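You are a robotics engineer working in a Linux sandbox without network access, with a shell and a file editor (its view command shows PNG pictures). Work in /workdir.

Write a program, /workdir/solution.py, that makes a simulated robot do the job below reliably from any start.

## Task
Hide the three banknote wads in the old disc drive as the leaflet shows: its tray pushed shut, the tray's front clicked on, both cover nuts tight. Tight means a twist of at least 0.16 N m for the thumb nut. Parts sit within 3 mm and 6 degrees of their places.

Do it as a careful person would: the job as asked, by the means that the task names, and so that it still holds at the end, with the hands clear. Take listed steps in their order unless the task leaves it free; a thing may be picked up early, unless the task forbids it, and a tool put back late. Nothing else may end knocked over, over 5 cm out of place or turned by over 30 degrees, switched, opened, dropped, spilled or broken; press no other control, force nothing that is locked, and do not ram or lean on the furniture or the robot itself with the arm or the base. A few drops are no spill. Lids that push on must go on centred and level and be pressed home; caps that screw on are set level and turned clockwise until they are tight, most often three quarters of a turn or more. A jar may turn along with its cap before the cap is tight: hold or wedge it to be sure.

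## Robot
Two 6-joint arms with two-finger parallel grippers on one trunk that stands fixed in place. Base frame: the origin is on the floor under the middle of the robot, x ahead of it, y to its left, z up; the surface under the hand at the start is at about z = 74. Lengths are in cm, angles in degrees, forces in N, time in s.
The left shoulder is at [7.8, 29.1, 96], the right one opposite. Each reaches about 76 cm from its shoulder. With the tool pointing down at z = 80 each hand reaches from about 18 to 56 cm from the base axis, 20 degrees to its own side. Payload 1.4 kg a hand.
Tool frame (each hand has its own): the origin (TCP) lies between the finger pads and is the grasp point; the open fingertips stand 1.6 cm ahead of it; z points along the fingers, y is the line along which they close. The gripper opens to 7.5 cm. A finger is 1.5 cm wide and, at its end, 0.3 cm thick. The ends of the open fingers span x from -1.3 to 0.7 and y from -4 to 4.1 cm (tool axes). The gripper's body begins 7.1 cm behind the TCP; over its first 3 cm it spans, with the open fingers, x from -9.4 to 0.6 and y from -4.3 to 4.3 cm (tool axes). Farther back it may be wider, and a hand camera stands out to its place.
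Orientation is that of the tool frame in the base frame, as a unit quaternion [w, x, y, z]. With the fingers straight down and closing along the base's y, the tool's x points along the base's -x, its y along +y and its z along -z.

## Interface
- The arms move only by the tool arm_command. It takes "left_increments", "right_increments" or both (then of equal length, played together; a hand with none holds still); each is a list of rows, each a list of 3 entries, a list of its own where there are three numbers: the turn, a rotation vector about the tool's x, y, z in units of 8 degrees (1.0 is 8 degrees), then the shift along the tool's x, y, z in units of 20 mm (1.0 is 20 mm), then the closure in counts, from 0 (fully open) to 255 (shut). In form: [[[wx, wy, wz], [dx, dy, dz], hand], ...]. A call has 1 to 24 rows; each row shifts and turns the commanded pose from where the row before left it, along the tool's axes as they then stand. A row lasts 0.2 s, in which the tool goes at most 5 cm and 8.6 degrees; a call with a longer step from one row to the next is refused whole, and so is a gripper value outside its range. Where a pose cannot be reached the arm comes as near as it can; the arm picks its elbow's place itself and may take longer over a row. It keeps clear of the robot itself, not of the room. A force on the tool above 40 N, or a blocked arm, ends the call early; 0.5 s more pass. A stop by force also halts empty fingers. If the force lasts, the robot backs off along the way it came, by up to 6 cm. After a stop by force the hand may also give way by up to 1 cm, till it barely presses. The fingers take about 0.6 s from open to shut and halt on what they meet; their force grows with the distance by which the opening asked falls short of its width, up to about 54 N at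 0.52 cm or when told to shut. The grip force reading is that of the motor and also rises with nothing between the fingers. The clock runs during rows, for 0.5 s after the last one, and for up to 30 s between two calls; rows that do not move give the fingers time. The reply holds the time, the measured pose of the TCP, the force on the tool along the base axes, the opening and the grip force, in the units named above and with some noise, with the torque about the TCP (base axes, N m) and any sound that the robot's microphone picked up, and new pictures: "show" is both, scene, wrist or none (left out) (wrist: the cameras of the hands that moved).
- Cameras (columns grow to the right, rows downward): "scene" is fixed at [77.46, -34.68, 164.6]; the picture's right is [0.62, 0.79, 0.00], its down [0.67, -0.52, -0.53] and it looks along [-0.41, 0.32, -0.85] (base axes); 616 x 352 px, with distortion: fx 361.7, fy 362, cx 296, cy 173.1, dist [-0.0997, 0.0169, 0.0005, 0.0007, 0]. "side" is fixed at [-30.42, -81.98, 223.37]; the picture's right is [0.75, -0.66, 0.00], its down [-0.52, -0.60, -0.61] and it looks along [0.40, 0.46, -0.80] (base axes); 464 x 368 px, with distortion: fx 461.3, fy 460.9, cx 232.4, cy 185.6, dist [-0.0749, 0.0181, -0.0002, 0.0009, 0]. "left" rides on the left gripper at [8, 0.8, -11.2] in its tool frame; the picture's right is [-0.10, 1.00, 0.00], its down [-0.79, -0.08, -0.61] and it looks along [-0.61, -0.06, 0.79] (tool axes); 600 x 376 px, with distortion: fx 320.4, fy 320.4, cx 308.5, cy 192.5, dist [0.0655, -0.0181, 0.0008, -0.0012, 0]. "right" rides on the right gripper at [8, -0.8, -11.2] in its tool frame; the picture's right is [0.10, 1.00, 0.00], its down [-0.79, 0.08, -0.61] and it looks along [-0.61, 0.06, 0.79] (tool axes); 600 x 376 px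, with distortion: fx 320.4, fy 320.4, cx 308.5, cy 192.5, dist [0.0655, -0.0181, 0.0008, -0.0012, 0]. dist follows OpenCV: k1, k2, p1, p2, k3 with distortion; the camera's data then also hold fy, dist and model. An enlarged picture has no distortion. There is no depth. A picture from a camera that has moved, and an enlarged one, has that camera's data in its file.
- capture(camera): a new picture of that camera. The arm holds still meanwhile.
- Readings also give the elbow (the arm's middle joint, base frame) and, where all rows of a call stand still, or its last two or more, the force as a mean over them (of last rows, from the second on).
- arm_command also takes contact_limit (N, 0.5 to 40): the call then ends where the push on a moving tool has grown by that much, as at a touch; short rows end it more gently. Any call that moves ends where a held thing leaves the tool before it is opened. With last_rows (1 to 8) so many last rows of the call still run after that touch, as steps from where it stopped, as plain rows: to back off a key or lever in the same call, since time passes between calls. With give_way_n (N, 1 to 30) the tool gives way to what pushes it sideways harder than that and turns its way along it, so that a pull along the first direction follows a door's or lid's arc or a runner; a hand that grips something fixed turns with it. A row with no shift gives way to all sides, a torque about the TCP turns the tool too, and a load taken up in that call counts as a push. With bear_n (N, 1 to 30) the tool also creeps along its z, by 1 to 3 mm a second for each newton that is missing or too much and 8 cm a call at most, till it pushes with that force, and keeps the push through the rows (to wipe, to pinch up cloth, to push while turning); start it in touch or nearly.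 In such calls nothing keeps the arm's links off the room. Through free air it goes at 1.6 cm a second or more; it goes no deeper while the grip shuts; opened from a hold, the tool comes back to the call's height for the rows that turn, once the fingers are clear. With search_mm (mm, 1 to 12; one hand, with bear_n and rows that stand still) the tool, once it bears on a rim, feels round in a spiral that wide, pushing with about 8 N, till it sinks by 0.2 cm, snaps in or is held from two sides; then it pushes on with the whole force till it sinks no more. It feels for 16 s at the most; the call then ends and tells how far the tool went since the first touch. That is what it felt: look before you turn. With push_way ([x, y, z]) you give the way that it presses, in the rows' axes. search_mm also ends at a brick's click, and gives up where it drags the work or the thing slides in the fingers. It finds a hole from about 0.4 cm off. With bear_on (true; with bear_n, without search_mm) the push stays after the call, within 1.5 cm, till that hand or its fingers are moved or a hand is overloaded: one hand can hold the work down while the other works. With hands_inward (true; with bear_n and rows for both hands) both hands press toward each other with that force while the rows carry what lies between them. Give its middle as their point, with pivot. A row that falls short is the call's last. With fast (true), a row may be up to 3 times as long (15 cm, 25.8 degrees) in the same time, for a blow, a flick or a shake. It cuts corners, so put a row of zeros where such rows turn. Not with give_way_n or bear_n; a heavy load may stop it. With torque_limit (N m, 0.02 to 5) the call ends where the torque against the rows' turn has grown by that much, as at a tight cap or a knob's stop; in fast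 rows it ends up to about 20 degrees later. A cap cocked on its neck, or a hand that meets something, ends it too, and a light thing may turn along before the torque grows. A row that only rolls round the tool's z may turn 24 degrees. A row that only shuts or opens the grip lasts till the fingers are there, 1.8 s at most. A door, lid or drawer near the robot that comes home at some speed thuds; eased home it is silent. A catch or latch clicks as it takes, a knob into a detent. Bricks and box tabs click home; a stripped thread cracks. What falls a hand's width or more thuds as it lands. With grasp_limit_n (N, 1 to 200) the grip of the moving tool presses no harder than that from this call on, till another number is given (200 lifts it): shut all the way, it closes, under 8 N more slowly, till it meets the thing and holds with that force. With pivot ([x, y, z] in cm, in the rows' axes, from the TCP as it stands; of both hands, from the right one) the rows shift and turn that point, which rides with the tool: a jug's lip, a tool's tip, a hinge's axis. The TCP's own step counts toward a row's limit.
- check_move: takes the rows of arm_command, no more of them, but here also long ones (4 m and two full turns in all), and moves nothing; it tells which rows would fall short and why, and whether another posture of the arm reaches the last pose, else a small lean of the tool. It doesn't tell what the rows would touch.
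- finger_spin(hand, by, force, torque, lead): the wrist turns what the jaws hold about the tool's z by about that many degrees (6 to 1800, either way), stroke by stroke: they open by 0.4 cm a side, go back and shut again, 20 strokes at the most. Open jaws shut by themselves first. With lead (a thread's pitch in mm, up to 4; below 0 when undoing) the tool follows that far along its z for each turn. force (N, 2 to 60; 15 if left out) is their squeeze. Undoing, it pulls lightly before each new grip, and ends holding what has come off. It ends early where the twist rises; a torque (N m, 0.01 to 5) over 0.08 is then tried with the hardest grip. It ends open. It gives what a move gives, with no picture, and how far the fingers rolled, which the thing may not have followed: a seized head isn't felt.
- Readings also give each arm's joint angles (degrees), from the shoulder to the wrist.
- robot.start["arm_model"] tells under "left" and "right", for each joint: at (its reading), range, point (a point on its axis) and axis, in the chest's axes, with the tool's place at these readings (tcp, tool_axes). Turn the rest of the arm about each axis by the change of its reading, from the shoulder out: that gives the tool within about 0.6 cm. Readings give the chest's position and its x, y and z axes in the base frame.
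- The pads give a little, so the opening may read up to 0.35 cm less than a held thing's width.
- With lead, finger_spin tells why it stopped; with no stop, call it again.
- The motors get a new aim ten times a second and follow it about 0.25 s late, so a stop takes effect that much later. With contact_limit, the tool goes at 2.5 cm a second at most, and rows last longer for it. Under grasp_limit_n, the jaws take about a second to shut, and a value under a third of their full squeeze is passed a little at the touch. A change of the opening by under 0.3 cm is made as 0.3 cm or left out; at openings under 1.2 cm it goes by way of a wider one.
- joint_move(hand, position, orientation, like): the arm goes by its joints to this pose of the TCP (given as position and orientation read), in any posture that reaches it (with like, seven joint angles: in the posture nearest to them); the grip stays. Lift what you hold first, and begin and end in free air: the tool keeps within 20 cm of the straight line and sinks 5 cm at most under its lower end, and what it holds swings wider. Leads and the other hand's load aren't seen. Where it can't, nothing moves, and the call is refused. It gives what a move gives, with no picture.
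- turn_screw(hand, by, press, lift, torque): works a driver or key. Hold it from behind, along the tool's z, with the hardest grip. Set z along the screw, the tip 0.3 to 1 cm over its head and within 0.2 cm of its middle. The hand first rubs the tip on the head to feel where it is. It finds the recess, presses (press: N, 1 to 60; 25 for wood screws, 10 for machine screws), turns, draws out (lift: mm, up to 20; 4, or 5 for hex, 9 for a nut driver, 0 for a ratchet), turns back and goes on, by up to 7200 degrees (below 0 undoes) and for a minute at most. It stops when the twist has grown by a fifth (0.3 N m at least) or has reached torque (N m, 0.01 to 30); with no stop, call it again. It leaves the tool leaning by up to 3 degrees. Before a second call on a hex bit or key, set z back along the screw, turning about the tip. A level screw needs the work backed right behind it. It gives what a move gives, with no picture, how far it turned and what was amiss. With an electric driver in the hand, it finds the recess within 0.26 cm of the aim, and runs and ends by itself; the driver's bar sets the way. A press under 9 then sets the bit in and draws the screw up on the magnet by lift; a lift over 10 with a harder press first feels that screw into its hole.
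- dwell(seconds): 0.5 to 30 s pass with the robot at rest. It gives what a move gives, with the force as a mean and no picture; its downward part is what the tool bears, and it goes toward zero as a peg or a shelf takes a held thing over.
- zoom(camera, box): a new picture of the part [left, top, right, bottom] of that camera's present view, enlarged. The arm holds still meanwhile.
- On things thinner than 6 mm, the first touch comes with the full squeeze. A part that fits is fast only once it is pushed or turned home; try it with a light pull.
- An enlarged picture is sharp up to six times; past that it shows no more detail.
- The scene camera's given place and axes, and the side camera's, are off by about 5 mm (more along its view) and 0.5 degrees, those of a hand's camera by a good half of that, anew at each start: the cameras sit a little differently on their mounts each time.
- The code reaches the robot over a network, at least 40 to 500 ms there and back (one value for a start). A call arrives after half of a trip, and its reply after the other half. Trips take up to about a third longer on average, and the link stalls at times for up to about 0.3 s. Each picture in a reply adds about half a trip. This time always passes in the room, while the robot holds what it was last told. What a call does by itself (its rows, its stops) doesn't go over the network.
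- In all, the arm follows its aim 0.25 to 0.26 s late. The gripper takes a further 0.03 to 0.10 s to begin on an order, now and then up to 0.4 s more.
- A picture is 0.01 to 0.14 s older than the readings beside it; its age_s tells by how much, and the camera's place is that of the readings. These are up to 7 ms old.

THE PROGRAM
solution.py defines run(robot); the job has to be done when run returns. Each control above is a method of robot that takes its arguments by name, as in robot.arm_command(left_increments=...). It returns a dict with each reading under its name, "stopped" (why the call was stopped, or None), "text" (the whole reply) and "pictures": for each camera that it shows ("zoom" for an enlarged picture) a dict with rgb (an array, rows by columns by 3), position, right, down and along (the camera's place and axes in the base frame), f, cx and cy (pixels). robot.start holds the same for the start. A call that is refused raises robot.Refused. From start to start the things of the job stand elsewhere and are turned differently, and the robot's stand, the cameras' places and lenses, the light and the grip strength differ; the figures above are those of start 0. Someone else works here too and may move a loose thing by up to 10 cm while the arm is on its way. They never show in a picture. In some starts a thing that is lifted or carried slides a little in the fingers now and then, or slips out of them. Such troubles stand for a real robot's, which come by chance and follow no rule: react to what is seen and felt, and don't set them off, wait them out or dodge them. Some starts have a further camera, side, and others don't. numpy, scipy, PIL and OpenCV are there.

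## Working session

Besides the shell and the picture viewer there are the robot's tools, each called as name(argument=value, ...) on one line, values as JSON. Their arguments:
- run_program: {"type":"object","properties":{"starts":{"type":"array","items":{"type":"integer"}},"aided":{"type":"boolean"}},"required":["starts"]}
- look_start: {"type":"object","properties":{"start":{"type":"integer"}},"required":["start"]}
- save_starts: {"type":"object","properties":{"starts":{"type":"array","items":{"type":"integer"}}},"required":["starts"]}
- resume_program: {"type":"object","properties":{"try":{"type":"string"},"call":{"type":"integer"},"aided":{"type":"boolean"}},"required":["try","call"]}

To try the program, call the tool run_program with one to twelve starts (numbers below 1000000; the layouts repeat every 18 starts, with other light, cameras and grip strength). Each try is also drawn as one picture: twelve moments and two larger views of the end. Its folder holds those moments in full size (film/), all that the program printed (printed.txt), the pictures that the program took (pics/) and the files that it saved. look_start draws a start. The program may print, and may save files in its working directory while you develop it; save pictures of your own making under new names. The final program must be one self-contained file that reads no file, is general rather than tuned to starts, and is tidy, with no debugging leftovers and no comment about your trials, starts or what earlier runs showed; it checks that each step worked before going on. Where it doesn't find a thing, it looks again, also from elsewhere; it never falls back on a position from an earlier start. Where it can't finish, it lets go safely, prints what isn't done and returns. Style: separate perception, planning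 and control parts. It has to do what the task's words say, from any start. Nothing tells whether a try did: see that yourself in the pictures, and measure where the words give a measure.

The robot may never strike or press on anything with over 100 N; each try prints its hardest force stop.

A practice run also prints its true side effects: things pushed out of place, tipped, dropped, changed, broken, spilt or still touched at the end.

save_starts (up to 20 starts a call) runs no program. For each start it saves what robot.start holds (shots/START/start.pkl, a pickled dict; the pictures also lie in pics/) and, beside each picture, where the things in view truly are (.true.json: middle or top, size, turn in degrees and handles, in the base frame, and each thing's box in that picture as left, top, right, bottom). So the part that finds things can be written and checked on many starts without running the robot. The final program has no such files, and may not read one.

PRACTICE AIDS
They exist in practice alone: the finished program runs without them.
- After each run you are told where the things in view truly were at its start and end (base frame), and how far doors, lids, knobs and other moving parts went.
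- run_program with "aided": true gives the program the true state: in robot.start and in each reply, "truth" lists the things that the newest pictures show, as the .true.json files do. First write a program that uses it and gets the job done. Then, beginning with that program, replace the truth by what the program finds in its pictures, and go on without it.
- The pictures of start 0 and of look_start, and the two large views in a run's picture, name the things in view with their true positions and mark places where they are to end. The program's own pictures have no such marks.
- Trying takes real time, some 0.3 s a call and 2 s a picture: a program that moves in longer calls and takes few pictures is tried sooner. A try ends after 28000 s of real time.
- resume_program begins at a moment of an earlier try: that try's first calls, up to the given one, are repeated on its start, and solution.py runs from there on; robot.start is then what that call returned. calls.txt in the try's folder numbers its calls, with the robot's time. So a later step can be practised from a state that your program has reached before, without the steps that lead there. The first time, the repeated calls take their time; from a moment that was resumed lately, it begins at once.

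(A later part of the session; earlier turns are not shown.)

```bash
cd /workdir; cat src/f_find.py src/g_plan.py
```

```text
class Part:
    """A loose part: what it looks like, how it is held and put in, and what is known of where it is.

    holds: frames in the part, each at the fingertips' lowest point with y along their closing, and the width there.
    approach: the offsets from the goal by which it is brought in. rests: the ways it can lie on a level surface.
    """

    def __init__(self, name, shape, goal, holds, squeeze, approach, rests=(np.eye(4),), symmetry=180):
        self.name, self.shape, self.goal, self.rests, self.symmetry = name, shape, goal, rests, symmetry
        self.holds, self.squeeze, self.approach = holds, squeeze, np.array(approach, float)
        self.radius = np.linalg.norm(shape.points[:, :2], axis=1).max()
        self.pose, self.doubt, self.grasp, self.tone = None, None, None, None
        self.seen, self.missed, self.inspected, self.fast = False, False, False, False

    @property
    def holder(self):
        return self.grasp and self.grasp.arm

    def rest_at(self, place):
        """The way of lying that comes nearest to this pose."""
        return max(self.rests, key=lambda rest: rest[2, :3] @ place[2, :3])

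    def trade(self, other):
        """Swaps what is known of this part and of one that looks like it."""
        for name in ("pose", "doubt", "tone"):
            mine = getattr(self, name)
            setattr(self, name, getattr(other, name))
            setattr(other, name, mine)

    def body(self, slack=None):
        return Body(self.shape, self.pose, None if slack is None else self.doubt + slack, self.holder is not None)

    def lying_spread(self, place, shift, lift, tilt, yaw):
        """The covariance, along the part's axes, of a part that lies on a level surface."""
        A = adjoint(pose(R=place[:3, :3].T))
        return A @ spread((shift, shift, lift), (tilt, tilt, yaw if self.symmetry else 0.1)) @ A.T

    def held_spread(self, slide):
        """The covariance, along the part's axes, of a part that may have slid so far between the pads."""
        A = adjoint(inverse(self.pose) @ pose(PAD_MIDDLE))
        return A @ spread(np.array([1, 0.3, 1]) * slide, np.array([3, 12, 3]) * slide) @ A.T

    def goals(self, yaw=0.0):
        """The poses that count as its goal: any turn of a round part, else the one nearest to this yaw."""
        if not self.symmetry:
            return [self.goal @ flat_pose(0, 0, 0, angle) for angle in range(0, 360, 30)]
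        flip = self.shape is CARD and abs(wrap(yaw - yaw_of(self.goal))) > 90
        return [self.goal @ flat_pose(0, 0, 0, 180 * flip)]


class Scene:
    """The board, the drive with its tray, the loose parts and the stands that some of them lay on."""

    def __init__(self, parts):
        self.parts, self.tray_out, self.stands = parts, TRAY_TRAVEL, []

    def fixed(self):
        tray = pose((0, -self.tray_out, 0))
        return [Body(BOARD), Body(DRIVE), Body(TRAY, tray), Body(TRAY_BED, tray)]

    def lying(self, but=None):
        return [part for part in self.parts if part is not but and part.pose is not None and part.holder is None]

    def solids(self, but=None):
        return self.fixed() + [part.body() for part in self.lying(but)]

    def near(self, points, margin, but):
        """The solids that come within margin of the box round these points."""
        low, high = points.min(0) - margin, points.max(0) + margin
        outlines = ((body, body.corners()[:, :len(low)]) for body in self.solids(but) + self.stands)
        return [body for body, outline in outlines if (outline.min(0) < high).all() and (outline.max(0) > low).all()]

    def clearance(self, points, but=None):
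        """Least distance, up to 2 cm, from these points to the table, anything on it, the leaflet or the wall."""
        x, y, z = points.T
        room = min(z.min() + BOARD_THICKNESS, (BOARD_X[1] + 2.5 + 0.5 * z - x).min(), BOARD_Y[1] + 9 - y.max())
        return min(2.0, room, *(body.shape.distance(apply(inverse(body.pose), points)).min()
                                for body in self.near(points, 2, but)))

    def surface(self, places, but=None):
        """Height of what lies uppermost at each of these places (x, y)."""
        heights, eye = np.full(len(places), -BOARD_THICKNESS), np.r_[np.mean(places, axis=0), 2000]
        rays = unit(np.c_[places, np.zeros(len(places))] - eye)
        for body in self.near(places, 0.5, but):
            back = inverse(body.pose)
            depth = body.shape.cast(apply(back, eye), rays @ back[:3, :3].T)[0]
            heights = np.maximum(heights, eye[2] + depth * rays[:, 2])
        return heights


def locate_board(picture, scene):
    """The world's pose in the robot's base frame, from the fixed camera, and how well it matches."""
    camera, height = camera_pose(picture), TABLE_TOP + BOARD_THICKNESS
    view = View(picture, inverse(pose((47, 0, height))) @ camera)
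    A = adjoint(inverse(view.carrier))
    doubt = A @ spread((25, 25, 0.1), (0.05, 0.05, 15)) @ A.T + spread(0.6, 0.5)
    match = register(view, scene.solids(), doubt, 24, steps(15, 3), heights=(0,), tries=5)
    world, eye = camera @ inverse(view.carrier), camera[:3, 3]
    middle = eye + (world[:3, 3] - eye) * (height - eye[2]) / (world[2, 3] - eye[2])
    return flat_pose(*middle, yaw_of(world)), match


def tone(view, body, others):
    """A body's colour, as logarithms of red and blue over green less those of the board, or None if unseen."""
    pixels = view.pixels(apply(view.to_camera(body), body.shape.corners))
    pixels = grid(*np.linspace(pixels.min(0), pixels.max(0), 36).T)
    rays = unit(np.c_[(pixels - view.centre) / view.focal, np.ones(len(pixels))])
    own = view.shows(pixels) & (view.cast([body], rays)[0] < view.cast(others, rays)[0])
    places = grid(np.arange(*BOARD_X, 1.3)[1:-1], np.arange(*BOARD_Y, 1.3)[1:-1], [0])
    board, bare = view.colours(Body(BOARD), places, [*others, body])
    if own.sum() < 30 or bare.sum() < 20:
        return None
    colour = np.log((np.median(view.sample(pixels[None])[0][own], axis=0) + 1) / (np.median(board[bare], axis=0) + 1))
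    return colour[[0, 2]] - colour[1]


def yellowness(colour):
    return colour[0] + 0.4 * colour[1]


def looks_like(part, colour):
    """Tells the black front from a shadow on the blue board, and a wad from one of the other colour."""
    if colour is None:
        return False
    if part.shape is FRONT:
        return colour[0] - colour[1] > 0.2
    if part.shape in (THICK_WAD, SLIM_WAD):
        return colour[1] < -0.25 and (part.tone is None or abs(yellowness(colour) - yellowness(part.tone)) < 0.12)
    return True


def numerals_side(view, body):
    """Above zero if a wad's dark numerals lie on its -x side, as in the leaflet."""
    (near, near_seen), (far, far_seen) = (
        view.colours(body, grid(side * np.arange(1.3, 2.3, 0.1), steps(1.9, 0.1), body.shape.high[-1:, 2]), [body])
        for side in SIDES)
    seen = near_seen & far_seen
    return np.log(far[seen, 0].mean() / near[seen, 0].mean()) if seen.sum() > 100 else 0.0


def candidates(view, part, scene, centre, reach, highest):
    """Likely places of a part within reach of centre, from a coarse scan of the view."""
    found, tile = [], 14.0
    for middle in centre + grid(*(steps(max(0.0, r - tile / 2), tile) for r in np.broadcast_to(reach, 2))):
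        local = apply(inverse(view.camera), np.c_[middle + grid(steps(5, 2.5), steps(5, 2.5)), np.zeros(25)])
        shown = (local[:, 2] > 3) & view.shows(view.pixels(local))
        if shown.sum() < 2:
            continue
        seen_at, distance = apply(view.camera, local[shown]).mean(0), np.linalg.norm(local[shown], axis=1).mean()
        small = view.reduced(int(np.ceil(min(part.radius, 6) * view.focal[0] / distance / 45)))
        step = 2.5 * distance / small.focal[0]
        places = middle + grid(steps(tile / 2, step), steps(tile / 2, step))
        places = np.c_[places, scene.surface(places, part)]
        places = places[places[:, 2] < highest]
        yaws = np.arange(0, min(180, part.symmetry + 1), 9 if part.radius < 6 else 6)
        for yaw, rest in itertools.product(yaws, part.rests[:2]) if len(places) else ():
            body = Body(part.shape, flat_pose(*seen_at, yaw) @ rest)
            edges = body.edges(small, [body, Body(GROUND)]).thinned(50)
            scores = small.scan([edges], (places - seen_at) @ view.camera[:3, :3])
            found += [(scores[k], flat_pose(*places[k], yaw), rest) for k in peaks(scores, places, 2, part.radius)]
    if not found:
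        return []
    apart = np.array([np.r_[place[:2, 3], part.radius / 2 * np.cos(np.radians(2 * yaw_of(place) + (0, 90)))]
                      for _, place, _ in found])
    return [found[k][1:] for k in peaks([score for score, *_ in found], apart, 6, 0.5 * part.radius)]


def fit_part(view, part, scene, place, tilt=0.2):
    """Fits a part that lies near this pose, with the camera held fixed."""
    on_stand = part.rests[0][2, 3] > -part.shape.corners[:, 2].min()
    body = Body(part.shape, place, part.lying_spread(place, 1.0, 0.03 + 0.2 * on_stand + tilt / 12, tilt, 8))
    track(view, [body], spread(1e-3, 1e-3), (7, 5, 3, 2, 1.5), scene.solids(part))
    return body


def fit_any_way_up(view, part, scene, place):
    """The best fit of a part at this place in each of the ways it can lie."""
    asides = (-0.5, 0, 0.5) if len(part.rests) > 1 else (0,)
    return [max((fit_part(view, part, scene, place @ flat_pose(aside, 0, 0, yaw) @ rest) for aside in asides),
                key=lambda body: body.evidence) for rest in part.rests for yaw in (0, 180)]


def search(view, part, scene, centre, reach, highest=0.1):
    """The best fit of a part within reach of centre, on a surface no higher than highest, or None."""
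    def plausible(body):
        if view.share_shown(body) < (0.45 if part.radius > 8 else 0.8):
            return False
        return (looks_like(part, tone(view, body, scene.solids(part)))
                and scene.clearance(apply(body.pose, np.vstack([part.shape.points, inside])), part) > -0.45)

    inside, fits = (part.shape.corners + part.shape.corners.mean(0) * 9) / 10, []
    for place, rest in candidates(view, part, scene, centre, reach, highest):
        level = fit_part(view, part, scene, place @ rest)
        leaning = fit_part(view, part, scene, place @ rest, tilt=12) if highest > 1 else level
        fits.append((leaning if leaning.match > level.match + 0.06 else level, place[2, 3]))
    for body, floor in sorted(fits, key=lambda fit: -fit[0].evidence):
        if body.match < 0.4 or not plausible(body):
            continue
        if part.symmetry > 180:
            place = flat_pose(*body.pose[:2, 3], floor, yaw_of(body.pose))
            body = max([body, *fit_any_way_up(view, part, scene, place)], key=lambda fit: fit.evidence)
        if part.shape in (THICK_WAD, SLIM_WAD) and numerals_side(view, body) < 0:
            body = fit_part(view, part, scene, body.pose @ flat_pose(0, 0, 0, 180))
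        if body.match > 0.6:
            return body
    return None


class Eye:
    """A hand's camera. Each look tells where the hand and the parts in view truly are."""

    BOARD_SLACK = spread((0.1, 0.1, 0.02), (0.05, 0.05, 0.4))

    def __init__(self, arm, scene, picture):
        self.arm, self.scene = arm, scene
        self.mount = find_mount(picture, inverse(arm.read_pose) @ camera_pose(picture), arm.opening)[0]
        self.view, self.match = None, 0.0

    def look(self, picture):
        """Takes in a picture. Returns False if it shows the scene otherwise than expected."""
        arm = self.arm
        expected, doubt = arm.filter.expect(arm.joints, arm.lean)
        self.view = view = View(picture, expected, self.mount)
        view.hide_gripper(arm.opening)
        fixed = self.scene.fixed()
        fixed[0].spread = self.BOARD_SLACK
        parts = {part: part.body(part.held_spread(0.03) if part.holder else part.lying_spread(part.pose, 0.05, 0.02, 0.1, 0.4))
                 for part in self.scene.parts if part.pose is not None and part.holder in (None, arm) and not part.missed}
        for part, body in parts.items():
            if body.held:
                self._find_in_hand(part, body, fixed)
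        bodies = fixed + [body for body in parts.values() if view.share_shown(body) > 0]
        self.match = self._place_camera(bodies, doubt)
        if self.match >= 0.4:
            arm.filter.learn(view.carrier, view.doubt)
        else:
            view.carrier = expected
        for part, body in parts.items():
            if self.match >= 0.4 or body.held:
                self._note(part, body)
        return self.match >= 0.4 or sum(body.seen for body in bodies if not body.held) < 50

    def _find_in_hand(self, part, body, fixed):
        """Looks further afield for a held part that is not where it was."""
        def fit(place, slide):
            trial = Body(part.shape, place, part.doubt + part.held_spread(slide), held=True)
            track(self.view, [trial], spread(1e-3, 1e-3), (7, 5, 3, 2, 1.5), fixed)
            return trial

        best = fit(part.pose, 0.15)
        body.match, body.seen = best.match, best.seen
        if best.match < 0.65:
            about = pose(PAD_MIDDLE)
            slides = [about @ pose((x, 0, z), turn(y=angle)) @ inverse(about)
                      for x, z, angle in grid((-0.5, 0, 0.5), (0, 0.5), (-12, 0, 12))]
            other = max((fit(slide @ part.pose, 0.4) for slide in slides), key=lambda trial: trial.match)
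            best = other if other.match > best.match + 0.12 else best
        if best.match > 0.4 and np.abs(best.corners() - body.corners()).max() > 0.12:
            body.pose, body.spread = best.pose, part.doubt + part.held_spread(0.3)

    def _place_camera(self, bodies, doubt):
        view, resting = self.view, [body for body in bodies if not body.held]
        sigma = np.sqrt(np.diag(doubt))
        reach = 2.5 * (sigma[:3].max() + np.radians(sigma[3:].max()) * max(0.0, view.carrier[2, 3]))
        expected, places = view.carrier, [body.pose for body in bodies]
        if reach < 0.6:
            track(view, bodies, doubt)
            if overall_match(resting) > 0.55:
                return overall_match(resting)
            view.carrier = expected
            for body, place in zip(bodies, places):
                body.pose = place
        wide = reach > 2.5
        register(view, bodies, doubt, np.clip(reach, 1.2, 7), steps(2.5 * sigma[3:].max() - 2, 3) if wide else (0,),
                 heights=(-2, 0, 2) if wide else (-0.5, 0.5), coarse=2 if wide else 1, tries=5 if wide else 3)
        return overall_match(resting)

    def _note(self, part, body):
        part.seen = body.match > 0.45 and body.seen > 1.5 * part.radius
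        if part.seen:
            part.pose, part.doubt = body.pose, body.doubt


def find(views, part, scene, centre, reach, highest=0.1):
    """Searches these views for a part and notes its best fit. Returns whether there is one."""
    fits = [(search(view, part, scene, np.array(centre, float), reach, highest), view) for view in views]
    fits = [(body, view) for body, view in fits if body is not None]
    if fits:
        body, view = max(fits, key=lambda fit: fit[0].evidence)
        part.pose, part.doubt = body.pose, body.doubt + part.lying_spread(body.pose, 0.25, 0.05, 0.2, 1.5)
        part.seen, part.missed, part.inspected = True, False, False
        part.tone = tone(view, body, scene.solids(part)) if part.tone is None else part.tone
    return bool(fits)


def find_tray(view, scene):
    """How far the tray stands out of the drive, and how well it matches there."""
    board, drive, tray, bed = scene.fixed()
    shifts = np.outer(scene.tray_out - np.arange(0, TRAY_TRAVEL + 0.1, 0.1), (0, 1, 0))
    scores = view.scan([body.edges(view, [board, drive, tray, bed]) for body in (tray, bed)], shifts @ view.camera[:3, :3])
    tray.pose = bed.pose = shifted(tray.pose, shifts[scores.argmax()])
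    tray.spread = bed.spread = spread((0.03, 0.5, 0.03), 0.1)
    match = track(view, [tray, bed], spread(1e-3, 1e-3), others=[board, drive])
    return -np.average([tray.pose[1, 3], bed.pose[1, 3]], weights=[1 / tray.doubt[1, 1], 1 / bed.doubt[1, 1]]), match

# ======================================================================================================================
# Planning
# ======================================================================================================================

COMFORT = np.array([10, 10, 35, 8, 10, 12])
PITCHES = np.arange(-10, 51, 5)
FIRST_TURN, TOPPLE = -48, 64


def make_parts():
    """The loose parts in the leaflet's order."""
    def holds(height, widths, step=90):
        return [(flat_pose(0, 0, height, yaw), widths[yaw // 90 % len(widths)]) for yaw in range(0, 360, step)]

    on_stand = (pose((0, 0, 0.6)),)
    return [*(Part("thick wad", THICK_WAD, pose((0, y, 0.26)), holds(0.2, (5.08, 6.48)), 15, [(0, 0, 2.2), (0, 0, 0.85)])
              for y in POCKETS),
            Part("circuit card", CARD, pose((0, -0.6, 1.5)), holds(0.35, (2.8,), 30), 25,
                 [(0, 0.3, 2.8), (0, 0.25, 1.0), (0, 0, 0.95)], on_stand),
            Part("slim wad", SLIM_WAD, pose((0, TRAY_MIDDLE, 3.05)), holds(0.12, (5.08, 6.48)), 15,
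                 [(0, 0, 2.0), (0, 0, 0.6)], on_stand),
            Part("tray front", FRONT, flat_pose(0, -10.66, 3.44, -90), holds(0.0, (1.2,))[1::2], 25,
                 [(0, -0.4, 2.6), (0, -0.25, 1.15), (0, 0, 1.1)], (UPRIGHT, FACE_UP, FACE_DOWN, UPSIDE_DOWN), 360),
            Part("cover", COVER, pose((0, 0.12, 3.0)), holds(1.6, (1.82,))[1::2], 40, [(0, 0, 3.0), (0, 0, 1.5)], symmetry=360),
            *(Part("thumb nut", NUT, pose((x, y, 4.4)), holds(0.35, (2.3,), 30), 60, [(0, 0, 2.2), (0, 0, 1.05)], symmetry=0)
              for x, y in STUDS)]


def pitched(pitch):
    """The tool leaning by pitch toward +x, with the pads' middle over the origin and its lowest point at height 0."""
    R = turn(y=-pitch) @ DOWN
    lowest = (finger_points(0, 1, FINGER_SECTIONS[:1, 0]) @ R.T)[:, 2].min()
    return pose((-(R @ PAD_MIDDLE)[0], 0, -lowest), R)


def strain(arm, tools):
    """A cost for each tool pose that grows toward the arm's limits and toward the other arm."""
    shape, tools = np.shape(tools)[:-2], np.reshape(tools, (-1, 4, 4))
    room = arm.kinematics.room(arm.filter.joints(tools))
    cost = (np.maximum(0, 1 - room / COMFORT) ** 2).sum(-1) * 4 + np.where(room.min(-1) < 2, np.inf, 0)
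    across = -np.sign(arm.kinematics.points[0, 1]) * apply(inverse(arm.filter.base), tools[:, :3, 3])[:, 1]
    return (cost + (np.maximum(0, across - 8) / 6) ** 2).reshape(shape)


class Grasp:
    """A way for one arm to hold a part: the tool's pose in the part and the width between the pads."""

    def __init__(self, arm, frame, width, pitch):
        self.arm, self.frame, self.width, self.pitch = arm, frame, width, pitch
        self.tool = frame @ pitched(pitch)
        self.wide, self.loose = min(WIDEST, width + 1.5), min(WIDEST, width + 0.8)

    def is_free(self, scene, part, place, opening):
        """Whether the gripper has room with the part at this place; its tips may come near the floor."""
        points = apply(place @ self.tool, gripper_points(opening))
        low = points[:, 2] < points[:, 2].min() + 0.7
        return scene.clearance(points[low], part) > -0.05 and scene.clearance(points[~low], part) > 0.25


class Planner:
    """Chooses grasps, resting places, viewpoints and routes."""

    def __init__(self, arms, scene):
        self.arms, self.scene = arms, scene

    def grasps(self, holds):
        return [Grasp(arm, frame, width, pitch) for arm in self.arms for frame, width in holds for pitch in PITCHES]

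    def costs(self, grasps, places):
        """What each grasp costs with the part at each of these places."""
        costs = np.array([(grasp.pitch / 28) ** 2 + (grasp.width > 6) * 0.3 for grasp in grasps]) * np.ones((len(places), 1))
        for arm in self.arms:
            own = [k for k, grasp in enumerate(grasps) if grasp.arm is arm]
            tools = np.array(places)[:, None] @ np.array([grasps[k].tool for k in own]).reshape(-1, 4, 4)
            costs[:, own] += strain(arm, tools) + np.where(np.isinf(strain(arm, raised(tools, 6))), np.inf, 0)
        return costs

    def leg(self, part, grasps, start, ends, lift=0.0, twist=0.0):
        """The cheapest way to carry a part from start to one of ends in one grasp: cost, grasp and end.

        The fingers let go lift above the end, after a twist about the vertical. A held part needs no start.
        """
        stations = [ends, np.array(ends) @ flat_pose(0, 0, 0, twist)] + [[start]] * (start is not None)
        costs = sum(self.costs(grasps, places) for places in stations) / 2
        for end, k in zip(*np.unravel_index(np.argsort(costs, axis=None), costs.shape)):
            grasp = grasps[k]
            if np.isinf(costs[end, k]):
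                break
            if ((start is None or grasp.is_free(self.scene, part, start, grasp.wide))
                    and grasp.is_free(self.scene, part, raised(ends[end], lift), grasp.loose)):
                return costs[end, k], grasp, ends[end]
        return np.inf, None, None

    def bare_places(self, part, yaws, margin=2.0):
        """Places on the board where the part could lie with room round it."""
        cells = grid(np.arange(-30.0, 30), np.arange(-55.0, 55))
        bare = (abs(self.scene.surface(cells, part)) < 0.05).reshape(60, 110)
        half = abs(part.shape.corners).max(0)
        footprint = grid(*(np.linspace(-r, r, int(2 * r) + 2) for r in half[:2] + margin), [0])
        places = []
        for x, y, yaw in grid(np.arange(-15.0, 9, 2), np.arange(-39.0, 34, 2), yaws):
            row, column = np.round(apply(flat_pose(x + 30, y + 55, 0, yaw), footprint)[:, :2]).astype(int).T
            if bare[row.clip(0, 59), column.clip(0, 109)].all():
                places.append(flat_pose(x, y, 0, yaw))
        return places

    def transfer(self, part):
        """The next carry toward a part's goal: a grasp, and the goal or a place on the board to change the grasp."""
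        grasps, goals = self.grasps(part.holds), part.goals(yaw_of(part.pose))
        ending = self.ending(part)
        cost, grasp, place = self.leg(part, grasps, part.pose, goals, *ending)
        if cost > 3:
            rest = pose((0, 0, -part.shape.corners[:, 2].min()))
            stops = [stop @ rest for stop in self.bare_places(part, range(0, 360, 30) if part.symmetry else (0,))]
            there = self.costs(grasps, stops) / 2 if stops else np.zeros((0, len(grasps)))
            totals = 2 + ((there + self.costs(grasps, [part.pose]) / 2).min(1)
                          + (there + self.costs(grasps, goals).min(0)).min(1))
            for k in np.argsort(totals)[:8]:
                if totals[k] < cost:
                    first, second = self.leg(part, grasps, part.pose, [stops[k]]), self.leg(part, grasps, stops[k], goals, *ending)
                    if first[1] is not None and second[0] + 1 < cost:
                        return first[1], stops[k], False
        return grasp, place, True

    def goal_in_hand(self, part):
        """The goal that a held part can be taken to in its present grasp, or None."""
        if tilt_of(part.grasp.frame) > 45:
            return None
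        goals = part.goals(yaw_of(part.holder.tool @ part.pose))
        return self.leg(part, [part.grasp], None, goals, *self.ending(part))[2]

    def place_aside(self, part):
        """A place on the board where a held part can be laid down."""
        rest = pose(R=part.rest_at(inverse(part.grasp.frame))[:3, :3])
        rest = raised(rest, -apply(rest, part.shape.corners)[:, 2].min())
        places = [place @ rest for place in self.bare_places(part, range(0, 360, 30))]
        return self.leg(part, [part.grasp], None, places)[2] if places else None

    @staticmethod
    def ending(part):
        return 0.4 * (part.shape is FRONT), FIRST_TURN * (part.shape is NUT)

    def poke(self, places, headings):
        """The best way to touch these places, one after the other, with shut fingers."""
        grasps = self.grasps([(flat_pose(0, 0, 0, heading), 0.0) for heading in headings])
        return grasps[self.costs(grasps, places).sum(0).argmin()]

    def roll(self, front):
        """A grasp on the lying front, and a leaning place from which it falls a quarter turn nearer to upright."""
        rest = front.rest_at(front.pose)
        width, _, height = np.ptp(apply(rest, FRONT.corners), axis=0)
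        holds = [(inverse(rest) @ flat_pose(0, y, height - 0.42, yaw), width) for y in (-5.3, 5.3) for yaw in (90, 270)]
        leaning = pose(R=turn(y=-TOPPLE if rest is FACE_DOWN else TOPPLE)) @ pose(R=rest[:3, :3])
        leaning = raised(leaning, -apply(leaning, FRONT.corners)[:, 2].min())
        ends = [place @ leaning for place in self.bare_places(front, range(0, 360, 20), 1.8)]
        grasps = [grasp for grasp in self.grasps(holds) if 0 <= grasp.pitch <= 25]
        return self.leg(front, grasps, front.pose, ends, 0.35)[1:] if ends else (None, None)

    def stroke(self, nut):
        """A grasp on a nut that stands on its stud, the heading to start from and how far to turn in one go."""
        grasps, headings = self.grasps(nut.holds[:1]), np.arange(180, -181, -10)
        places = [nut.goal @ flat_pose(0, 0, 0, heading) for heading in headings]
        costs = self.costs(grasps, places)
        for row, k in zip(*np.nonzero(np.isfinite(costs))):
            if not grasps[k].is_free(self.scene, nut, places[row], grasps[k].wide):
                costs[row, k] = np.inf
        cost, first, count, k = min((costs[first:first + count + 1, k].max() + 20 / count, first, count, k)
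                                    for first in range(len(headings) - 3) for k in range(len(grasps))
                                    for count in range(3, min(16, len(headings) - first)))
        return (grasps[k], headings[first], 10 * count) if np.isfinite(cost) else (None, None, None)

    def viewpoint(self, points, eye, arms=None):
        """An arm and a tool pose with its camera at eye, from which these points are seen clear of the fingers."""
        angles = grid(np.arange(-165, 180, 15), np.arange(-20, 51, 7), (-24, -12, 0, 12, 24))
        tools = np.array([pose(eye, turn(z=yaw) @ turn(y=-pitch) @ turn(x=roll) @ DOWN) @ pose(-CAMERA_PLACE)
                          for yaw, pitch, roll in angles])
        x, y, z = np.moveaxis((np.array(points) - eye) @ tools[:, :3, :3], -1, 0)
        ahead, aside = np.degrees(np.arctan2(-x, z)), np.degrees(np.arctan2(y, np.hypot(x, z)))
        hidden = (np.maximum(0, abs(ahead - 21) - 9) / 3) ** 2 + (np.maximum(0, abs(aside) - 28) / 4) ** 2
        costs = hidden.mean(1) + ((angles[:, 1:] / 35) ** 2).sum(1)
        options = [(cost, arm, tool) for arm in arms or self.arms for cost, tool in zip(costs + strain(arm, tools), tools)]
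        for cost, arm, tool in sorted(options, key=lambda option: option[0]):
            if cost < 15 and self.scene.clearance(apply(tool, gripper_points(WIDEST))) > 1.5:
                return arm, tool
        return None, None

    def route(self, arm, target, load=None):
        """Tool poses to target that keep the gripper and its load above all that stands between."""
        points = gripper_points(arm.opening)
        if load is not None:
            points = np.vstack([points, load.body().corners()])
        start = arm.tool
        sweep = np.vstack([apply(tool, points)[:, :2] for tool in (start, target)])
        height = max(body.corners()[:, 2].max() for body in self.scene.near(sweep, 4, load) + [Body(BOARD)]) + 1.5

        def clear(tool):
            return raised(tool, max(0.0, height - apply(tool, points)[:, 2].min()))

        first, last = arm.filter.joints(np.array([clear(start), clear(target)]))
        across = np.linspace(first, last, int(abs(last - first).max() / 4) + 2)[1:]
        return line(start, clear(start)) + [clear(arm.filter.tool(joints)) for joints in across] + line(clear(target), target)
```

```bash
cd /workdir; cat exp/debug.py; cat exp/nut5.py; cat ed.py dev.py show.py path.py t_plan.py; ls exp runs
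```

```text
import pickle as _pickle, traceback as _tb, base64 as _b64, time as _time
np.set_printoptions(suppress=True, precision=2, linewidth=200)
LOG, _D = [], {'depth': 0, 'rec': None, 'job': None, 'base': 0, 'check': {}}
class _Recorder:
    def __init__(self, robot): self._r = robot; self.start = robot.start; self.Refused = robot.Refused; self.calls = []
    def __getattr__(self, name):
        def call(**kw):
            r = getattr(self._r, name)(**kw); self.calls.append((name, kw, r))
            if r.get('stopped'): _say('STOPPED', r['stopped'])
            if 'sound' in r['text'].lower() or r.get('sound'): _say('SOUND', r.get('sound'), [l for l in r['text'].split('\n') if 'sound' in l.lower()])
            return r
        return call
def _n(): return _D['base'] + len(_D['rec'].calls)
def _say(*a): print('%4d' % _n(), '  ' * _D['depth'], *a)
def _fmt(x):
    if isinstance(x, Part): return x.name
    if isinstance(x, Arm): return x.name
    if isinstance(x, Grasp): return f'<{x.arm.name} p{x.pitch} h{yaw_of(x.tool):.0f} w{x.width}>'
    if isinstance(x, np.ndarray) and x.shape == (4, 4): return f'[{x[0,3]:.2f} {x[1,3]:.2f} {x[2,3]:.2f} y{yaw_of(x):.1f} t{tilt_of(x):.1f}]'
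    if isinstance(x, (float, np.floating)): return f'{x:.2f}'
    if isinstance(x, (tuple, list)): return '(' + ' '.join(map(_fmt, x[:6])) + ')'
    if isinstance(x, np.ndarray) and x.size > 12: return '..'
    if isinstance(x, np.ndarray): return str(x).replace('\n', '')
    if isinstance(x, (View, Scene)): return type(x).__name__
    return str(x)
def _trace(cls, name, before=True, extra=None):
    f = getattr(cls, name, None) if cls else globals().get(name)
    if f is None: return
    def g(*a, **k):
        args = ' '.join(_fmt(x) for x in (a[1:] if cls else a)); n0 = _n()
        if before: _say(name, args)
        _D['depth'] += 1
        try: r = f(*a, **k)
        finally: _D['depth'] -= 1
        if not before or r is not None: _say(name, '' if before else args, '->', _fmt(r), f'({_n() - n0})', extra(*a) if extra else '')
        return r
    if cls: setattr(cls, name, g)
    else: globals()[name] = g
for _name in [k for k, v in vars(Job).items() if callable(v) and not isinstance(v, staticmethod) and k not in ('__init__', 'steps', 'look', 'load', 'travel', 'park', 'spot', 'persist', 'view_round')]: _trace(Job, _name)
_off = lambda arm, T, *a: offset_between(arm.tool, T)
for _name in ('settle', 'lower', 'push'): _trace(Arm, _name, False, _off)
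_trace(Arm, 'is_tied', False)
_trace(Arm, 'shut', False, lambda arm, *a: (arm.opening, arm.reply[arm.name + '_grip_force']))
_trace(Planner, 'transfer', False); _trace(Planner, 'roll', False); _trace(Planner, 'stroke', False); _trace(None, 'find', False, lambda v, p, *a: (_fmt(p.pose), p.tone)); _trace(None, 'find_tray', False)
_look = Eye.look
_note = Eye._note
def _note2(self, part, body):
    _note(self, part, body)
    if body.seen: _D['notes'].append((self.scene.parts.index(part), body.pose, body.held, body.match, body.seen))
Eye._note = _note2
def _look2(self, picture):
    _D['notes'] = []; before = self.arm.tool; ok = _look(self, picture); v = self.view
    txt = ' '.join(f"{self.scene.parts[i].name.split()[-1]}{'*' * h}:{m:.2f}/{s:.0f}" + (_fmt(v.carrier @ T if h else T) if h or self.scene.parts[i] is _D.get('part') else '') for i, T, h, m, s in _D['notes'])
    _say('look', self.arm.name, f'{self.match:.2f}' + '' if ok else 'FAILED %.2f' % self.match, offset_between(before, v.carrier), txt)
    LOG.append(dict(n=_n(), k=len(_D['rec'].calls) - 1, arm=self.arm.name, carrier=v.carrier, mount=self.mount, opening=self.arm.opening, notes=_D['notes'], tray=self.scene.tray_out, ok=ok, joints=self.arm.joints, aim=self.arm.aim))
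    return ok
Eye.look = _look2
_pick = Job.pick
def _pick2(self, part, *a): _D['part'] = part; return _pick(self, part, *a)
Job.pick = _pick2
_send = Arm.send
def _send2(self, aims, *a, **k):
    r = _send(self, aims, *a, **k); _D.setdefault('path', []).append((_n(), self.name, self.tool, self.joints, self.aim, self.opening)); return r
Arm.send = _send2
def _state(job):
    return dict(n=_n(), start=_D['start'], world=job.world, parked=[a.name for a in job.parked], tray=job.scene.tray_out, stands=[b.pose for b in job.scene.stands],
                arms=[dict(f=(a.filter.state, a.filter.doubt, a.filter.last), mount=job.eyes[a].mount, v={k: v for k, v in vars(a).items() if k not in ('robot', 'kinematics', 'filter', 'reply')}) for a in job.arms],
                parts=[{k: getattr(p, k) for k in ('pose', 'doubt', 'tone', 'seen', 'missed', 'inspected', 'fast')} for p in job.scene.parts])
_init, _steps = Job.__init__, Job.steps
def _init2(self, robot):
    S = globals().get('RESUME')
    if S is None:
        _D['start'] = {k: v for k, v in dict(robot.start).items() if k not in ('pictures', 'text', 'truth')}
        return _init(self, robot)
    S = _pickle.loads(_b64.b64decode(S)); _D['base'] = S['n']; robot.start = _D['start'] = S['start']; _D['skip'] = S['step']
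    self.scene = Scene(make_parts()); self.world = S['world']; self.scene.tray_out = S['tray']; self.robot = robot
    self.arms = [Arm(robot, n, self.world) for n in ('left', 'right')]; self.eyes = {}
    for a, s in zip(self.arms, S['arms']):
        a.filter.state, a.filter.doubt, a.filter.last = s['f']; vars(a).update(s['v'])
        e = self.eyes[a] = Eye.__new__(Eye); e.arm, e.scene, e.mount, e.view, e.match = a, self.scene, s['mount'], None, 0.0
    for p, s in zip(self.scene.parts, S['parts']): vars(p).update(s)
    self.scene.stands = [Body(sh, T) for sh, T in zip((CARD, SLIM_WAD), S['stands'])]
    self.planner = Planner(self.arms, self.scene); self.parked = {a for a in self.arms if a.name in S['parked']}
def _steps2(self):
    def wrapped(k, name, f):
        def g():
            _D['check'][k] = dict(_state(self), step=k); print('=====', k, name, 'call', _n(), 'cpu %.0f' % _time.process_time()); f()
        return name, g
    return [wrapped(k, *s) for k, s in enumerate(_steps(self)) if _D.get('skip', 0) <= k <= globals().get('LAST', 99) and k not in globals().get('SKIP', ())]
Job.__init__, Job.steps = _init2, _steps2
_inner_run = run
def run(robot):
    rec = _D['rec'] = _Recorder(robot)
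    try: _inner_run(rec)
    except Exception: print(_tb.format_exc())
    print('===== end', _n(), 'cpu %.0f' % _time.process_time())
    _pickle.dump(dict(start=dict(robot.start), calls=rec.calls, log=LOG, check=_D['check'], path=_D.get('path'), base=_D['base']), open('rec.pkl', 'wb'))

def _truth(job, arm, tag=''):
    r = job.robot.capture(camera=arm.name)
    D = [x for x in r['truth'] if x['name'] == 'old disc drive'][0]
    for t in r.get('truth', []):
        if 'nut' in t['name'] and t['centre'][2] > 77: print('   TRUTH', tag, np.round(np.array(t['centre']) - (*D['centre'][:2], 74.8), 2), t['yaw'], t['tilt'], np.round(np.array(t['foot_top_z']) - 74.8, 2), 'F', arm.reply[arm.name + '_contact_force'], arm.reply[arm.name + '_wrist_torque'], 'tool', _fmt(arm.tool), 'op', arm.opening, arm.reply[arm.name + '_grip_force'], D['centre'], D['yaw'])

def _tighten(self, nut, arm, grasp, heading, tools):
    _truth(self, arm, 'slipped')
    arm.open(grasp.wide)
    now = yaw_of(arm.tool @ inverse(grasp.tool))
    arm.follow(tools(np.linspace(now, heading - 20, 30)))
    self.look(arm)
    arm.settle(*tools([heading - 20]), 0.1, 1, 4)
    arm.shut(60)
    for torque in np.repeat(np.arange(0, 1.3, 0.1), 2):
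        now = yaw_of(arm.tool @ inverse(grasp.tool))
        arm.bear(*tools([now - 1]), 0.02, 2, torque)
        _truth(self, arm, 'torque %.2f read %.2f' % (torque, arm.twist_about(nut.pose[:3, 3])))
    raise Unfinished('exp done')
Job.tighten = _tighten
Job.clear_hands = lambda self: None
def edit(p,*pairs):
    s=open(p).read()
    for a,b in pairs:
        assert s.count(a)==1,(p,a,s.count(a))
        s=s.replace(a,b)
    open(p,'w').write(s)
def cut(p,a,b,new):
    s=open(p).read();assert s.count(a)==1,(p,a,s.count(a));i=s.index(a);j=s.index(b,i+1) if b else len(s)
    open(p,'w').write(s[:i]+new+s[j:])
import glob,pickle,time,json,sys
for _f in sorted(glob.glob('/workdir/src/*.py')): exec(compile(open(_f).read(),_f,'exec'))
from vw import sheet,bright
np.set_printoptions(suppress=True,precision=2,linewidth=220)
def start(s): return pickle.load(open(f'/workdir/shots/{s}/start.pkl','rb'))
def read_pose(r,h):
    q=r[h+'_orientation'];return pose(r[h+'_position'],Rotation.from_quat([*q[1:],q[0]]).as_matrix())
def overlay(view,bodies,others=(),s=1,mask=True):
    im=(255*(np.clip(view.rgb,0,255)/255)**.6)
    if mask: im[view.usable==0]*=np.array([1,.8,.8])
    im=cv2.resize(im.astype(np.uint8),None,fx=s,fy=s,interpolation=cv2.INTER_CUBIC)
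    scene=[b for b in (*bodies,*others) if b.shape is not None]
    for b in bodies:
        e=b.edges(view,scene)
        px,n,w=e.in_picture(view);t,_,f=e.search(view,1.5)
        for a,b_,c,ww in zip(px,t,f,w):
            ok=c>.3*ww and np.linalg.norm(a-b_)<1.2
            cv2.circle(im,tuple(np.round(((a+.5)*s-.5)*8).astype(int)),7,(0,255,0) if ok else (255,0,0),-1,cv2.LINE_AA,3)
    return im
def truth(s):
    T={}
    for f in glob.glob(f'/workdir/shots/{s}/pics/*.true.json'):
        for t in json.load(open(f))['things']: T[(t['name'],tuple(t['centre']))]=t
    return list(T.values())
# show.py run [call numbers of looks...] : overlay sheet v/a.png
from dev import *
import argparse
ap=argparse.ArgumentParser();ap.add_argument('run');ap.add_argument('n',nargs='*',type=int);ap.add_argument('-s',type=float,default=1);ap.add_argument('-c',type=int,default=3);ap.add_argument('-b',nargs=4,type=int);ap.add_argument('-p',action='store_true')
A=ap.parse_args()
R=pickle.load(open(f'runs/{A.run}/rec.pkl','rb'));ims=[];names=[];P=make_parts()
for L in R['log']:
    if L['n'] not in A.n: continue
    pic=(R['calls'][L['k']][2] if L['k']>=0 else R['start'])['pictures'][L['arm']]
    v=View(pic,L['carrier'],L['mount']);v.hide_gripper(L['opening']);S=Scene([]);S.tray_out=L['tray']
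    im=overlay(v,[] if A.p else S.fixed()+[Body(P[i].shape,T,held=h) for i,T,h,m,s in L['notes']],s=A.s,mask=not A.p)
    if A.b: b=(np.array(A.b)*A.s).astype(int);im=im[b[1]:b[3],b[0]:b[2]]
    ims.append(im);names.append(L['n'])
sheet(ims,min(A.c,len(ims)),names=names)
from dev import *
R=pickle.load(open(f'runs/{sys.argv[1]}/rec.pkl','rb'));a,b=int(sys.argv[2]),int(sys.argv[3])
for n,name,T,q,aim,op in R['path']:
    if a<=n<=b:
        r=R['calls'][n-R['base']-1][2]
        print(n,name[0],T[:3,3],turn_vector(T[:3,:3]@DOWN.T),'lag',aim-q,'q',q.round(1),op,r[name+'_contact_force'],r[name+'_wrist_torque'],r[name+'_grip_force'])
from dev import *
class R: pass
for s in map(int,sys.argv[1:]):
    st=start(s);T=truth(s);O=np.r_[[x for x in T if x['name']=='old disc drive'][0]['centre'][:2],74.8]
    r=R();r.start=st;arms=[Arm(r,h,pose(O)) for h in ('left','right')];S=Scene(make_parts());P=Planner(arms,S)
    names=['green','green','card','slim','front','cover','nut','nut'];used=[]
    dflt={'card':(4,-33.5),'cover':(2,25.15),'nut':(-14,-19.5),'slim':(-11,-33),'green':(-12.7,30.5)}
    for p,n in zip(S.parts,names):
        c=sorted([t for t in T if n in t['name'] and t not in used],key=lambda t:t['centre'][1])
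        if c: t=c[0];used.append(t);xy=np.array(t['centre'][:2])-O[:2];yaw=t['yaw']+90
        else: xy=dflt[n];yaw=0;t={}
        p.pose=flat_pose(*xy,.68 if n in('card','slim') else 0,yaw)
        if n=='front': p.pose=flat_pose(*xy,0,yaw-90)@FACE_UP if t.get('tilt',0)>45 else flat_pose(-14.15,0,.76,180)
        if n in('card','slim'): S.stands.append(Body(p.shape,raised(p.pose,-p.shape.corners[:,2].max())))
    o=[];t=time.time()
    for p,n in zip(S.parts,names):
        if n=='slim':S.tray_out=0
        x=n
        if n=='front':
            m=p.pose[:3,3];place=flat_pose(0,0,0,yaw_of(p.pose));across=place[:3,0]*-np.sign(place[0,0])
            x+=' views '+''.join((lambda a:a.name[0] if a else '-')(P.viewpoint(p.body().corners(),m+unit(across*side+UP)*22)[0]) for side in (.7,-.7,1.1,-.3))
        if n=='front' and p.rest_at(p.pose) is not UPRIGHT:
            g,place=P.roll(p)
            if g is None:x+=' NOROLL';p.pose=flat_pose(-14.15,0,.76,180)
            else: x+=f" roll {g.arm.name[0]}{g.pitch:+d}@({place[0,3]:.0f},{place[1,3]:.0f},{yaw_of(place):.0f}) {g.arm.filter.joints(place@g.tool).round()}";p.pose=flat_pose(*place[:2,3],0,yaw_of(place))@UPRIGHT
        for k in range(3):
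            g,place,final=P.transfer(p)
            if g is None: x+=' NONE';p.pose=p.goal;break
            el=[g.arm.filter.joints(Q@g.tool)[2] for Q in (p.pose,place)]
            x+=f" {g.arm.name[0]}{g.pitch:+d}h{yaw_of(place@g.tool):.0f}e{el[0]:.0f}/{el[1]:.0f}"
            p.pose=place
            if final:break
            x+=f"@({place[0,3]:.0f},{place[1,3]:.0f})"
        if n=='nut':g,h,sp=P.stroke(p);x+=f' S{g.arm.name[0]}{g.pitch:+d}h{h}/{sp}'
        o.append(x)
    v=''.join((lambda a:a.name[0] if a else '-')(P.viewpoint(grid((x-6,x+6),(y-18,y+18),[0]),(x,y,0)+unit(np.array([-.4,0,1]))*36,[a])[0]) for x in (-12,2) for a,y in zip(arms,(19,-22)))
    print(s,O[:2],round(time.time()-t),v,' | '.join(o),flush=True)
exp:
debug.py
fric.py
fric2.py
nut1.py
nut2.py
nut3.py
nut4.py
nut5.py
sysid.py
touch.py

runs:
002_start1
003_start0
004_start0
005_start0
006_start0
007_start1
007_start12
008_start2
009_start7
010_start0
010_start12
010_start5
011_start0
012_start0
013_start0
015_start12
016_start0
016_start12
017_start0
017_start12
018_start12
019_start12
020_start12
021_start12
022_start12
023_start12
024_start12
```

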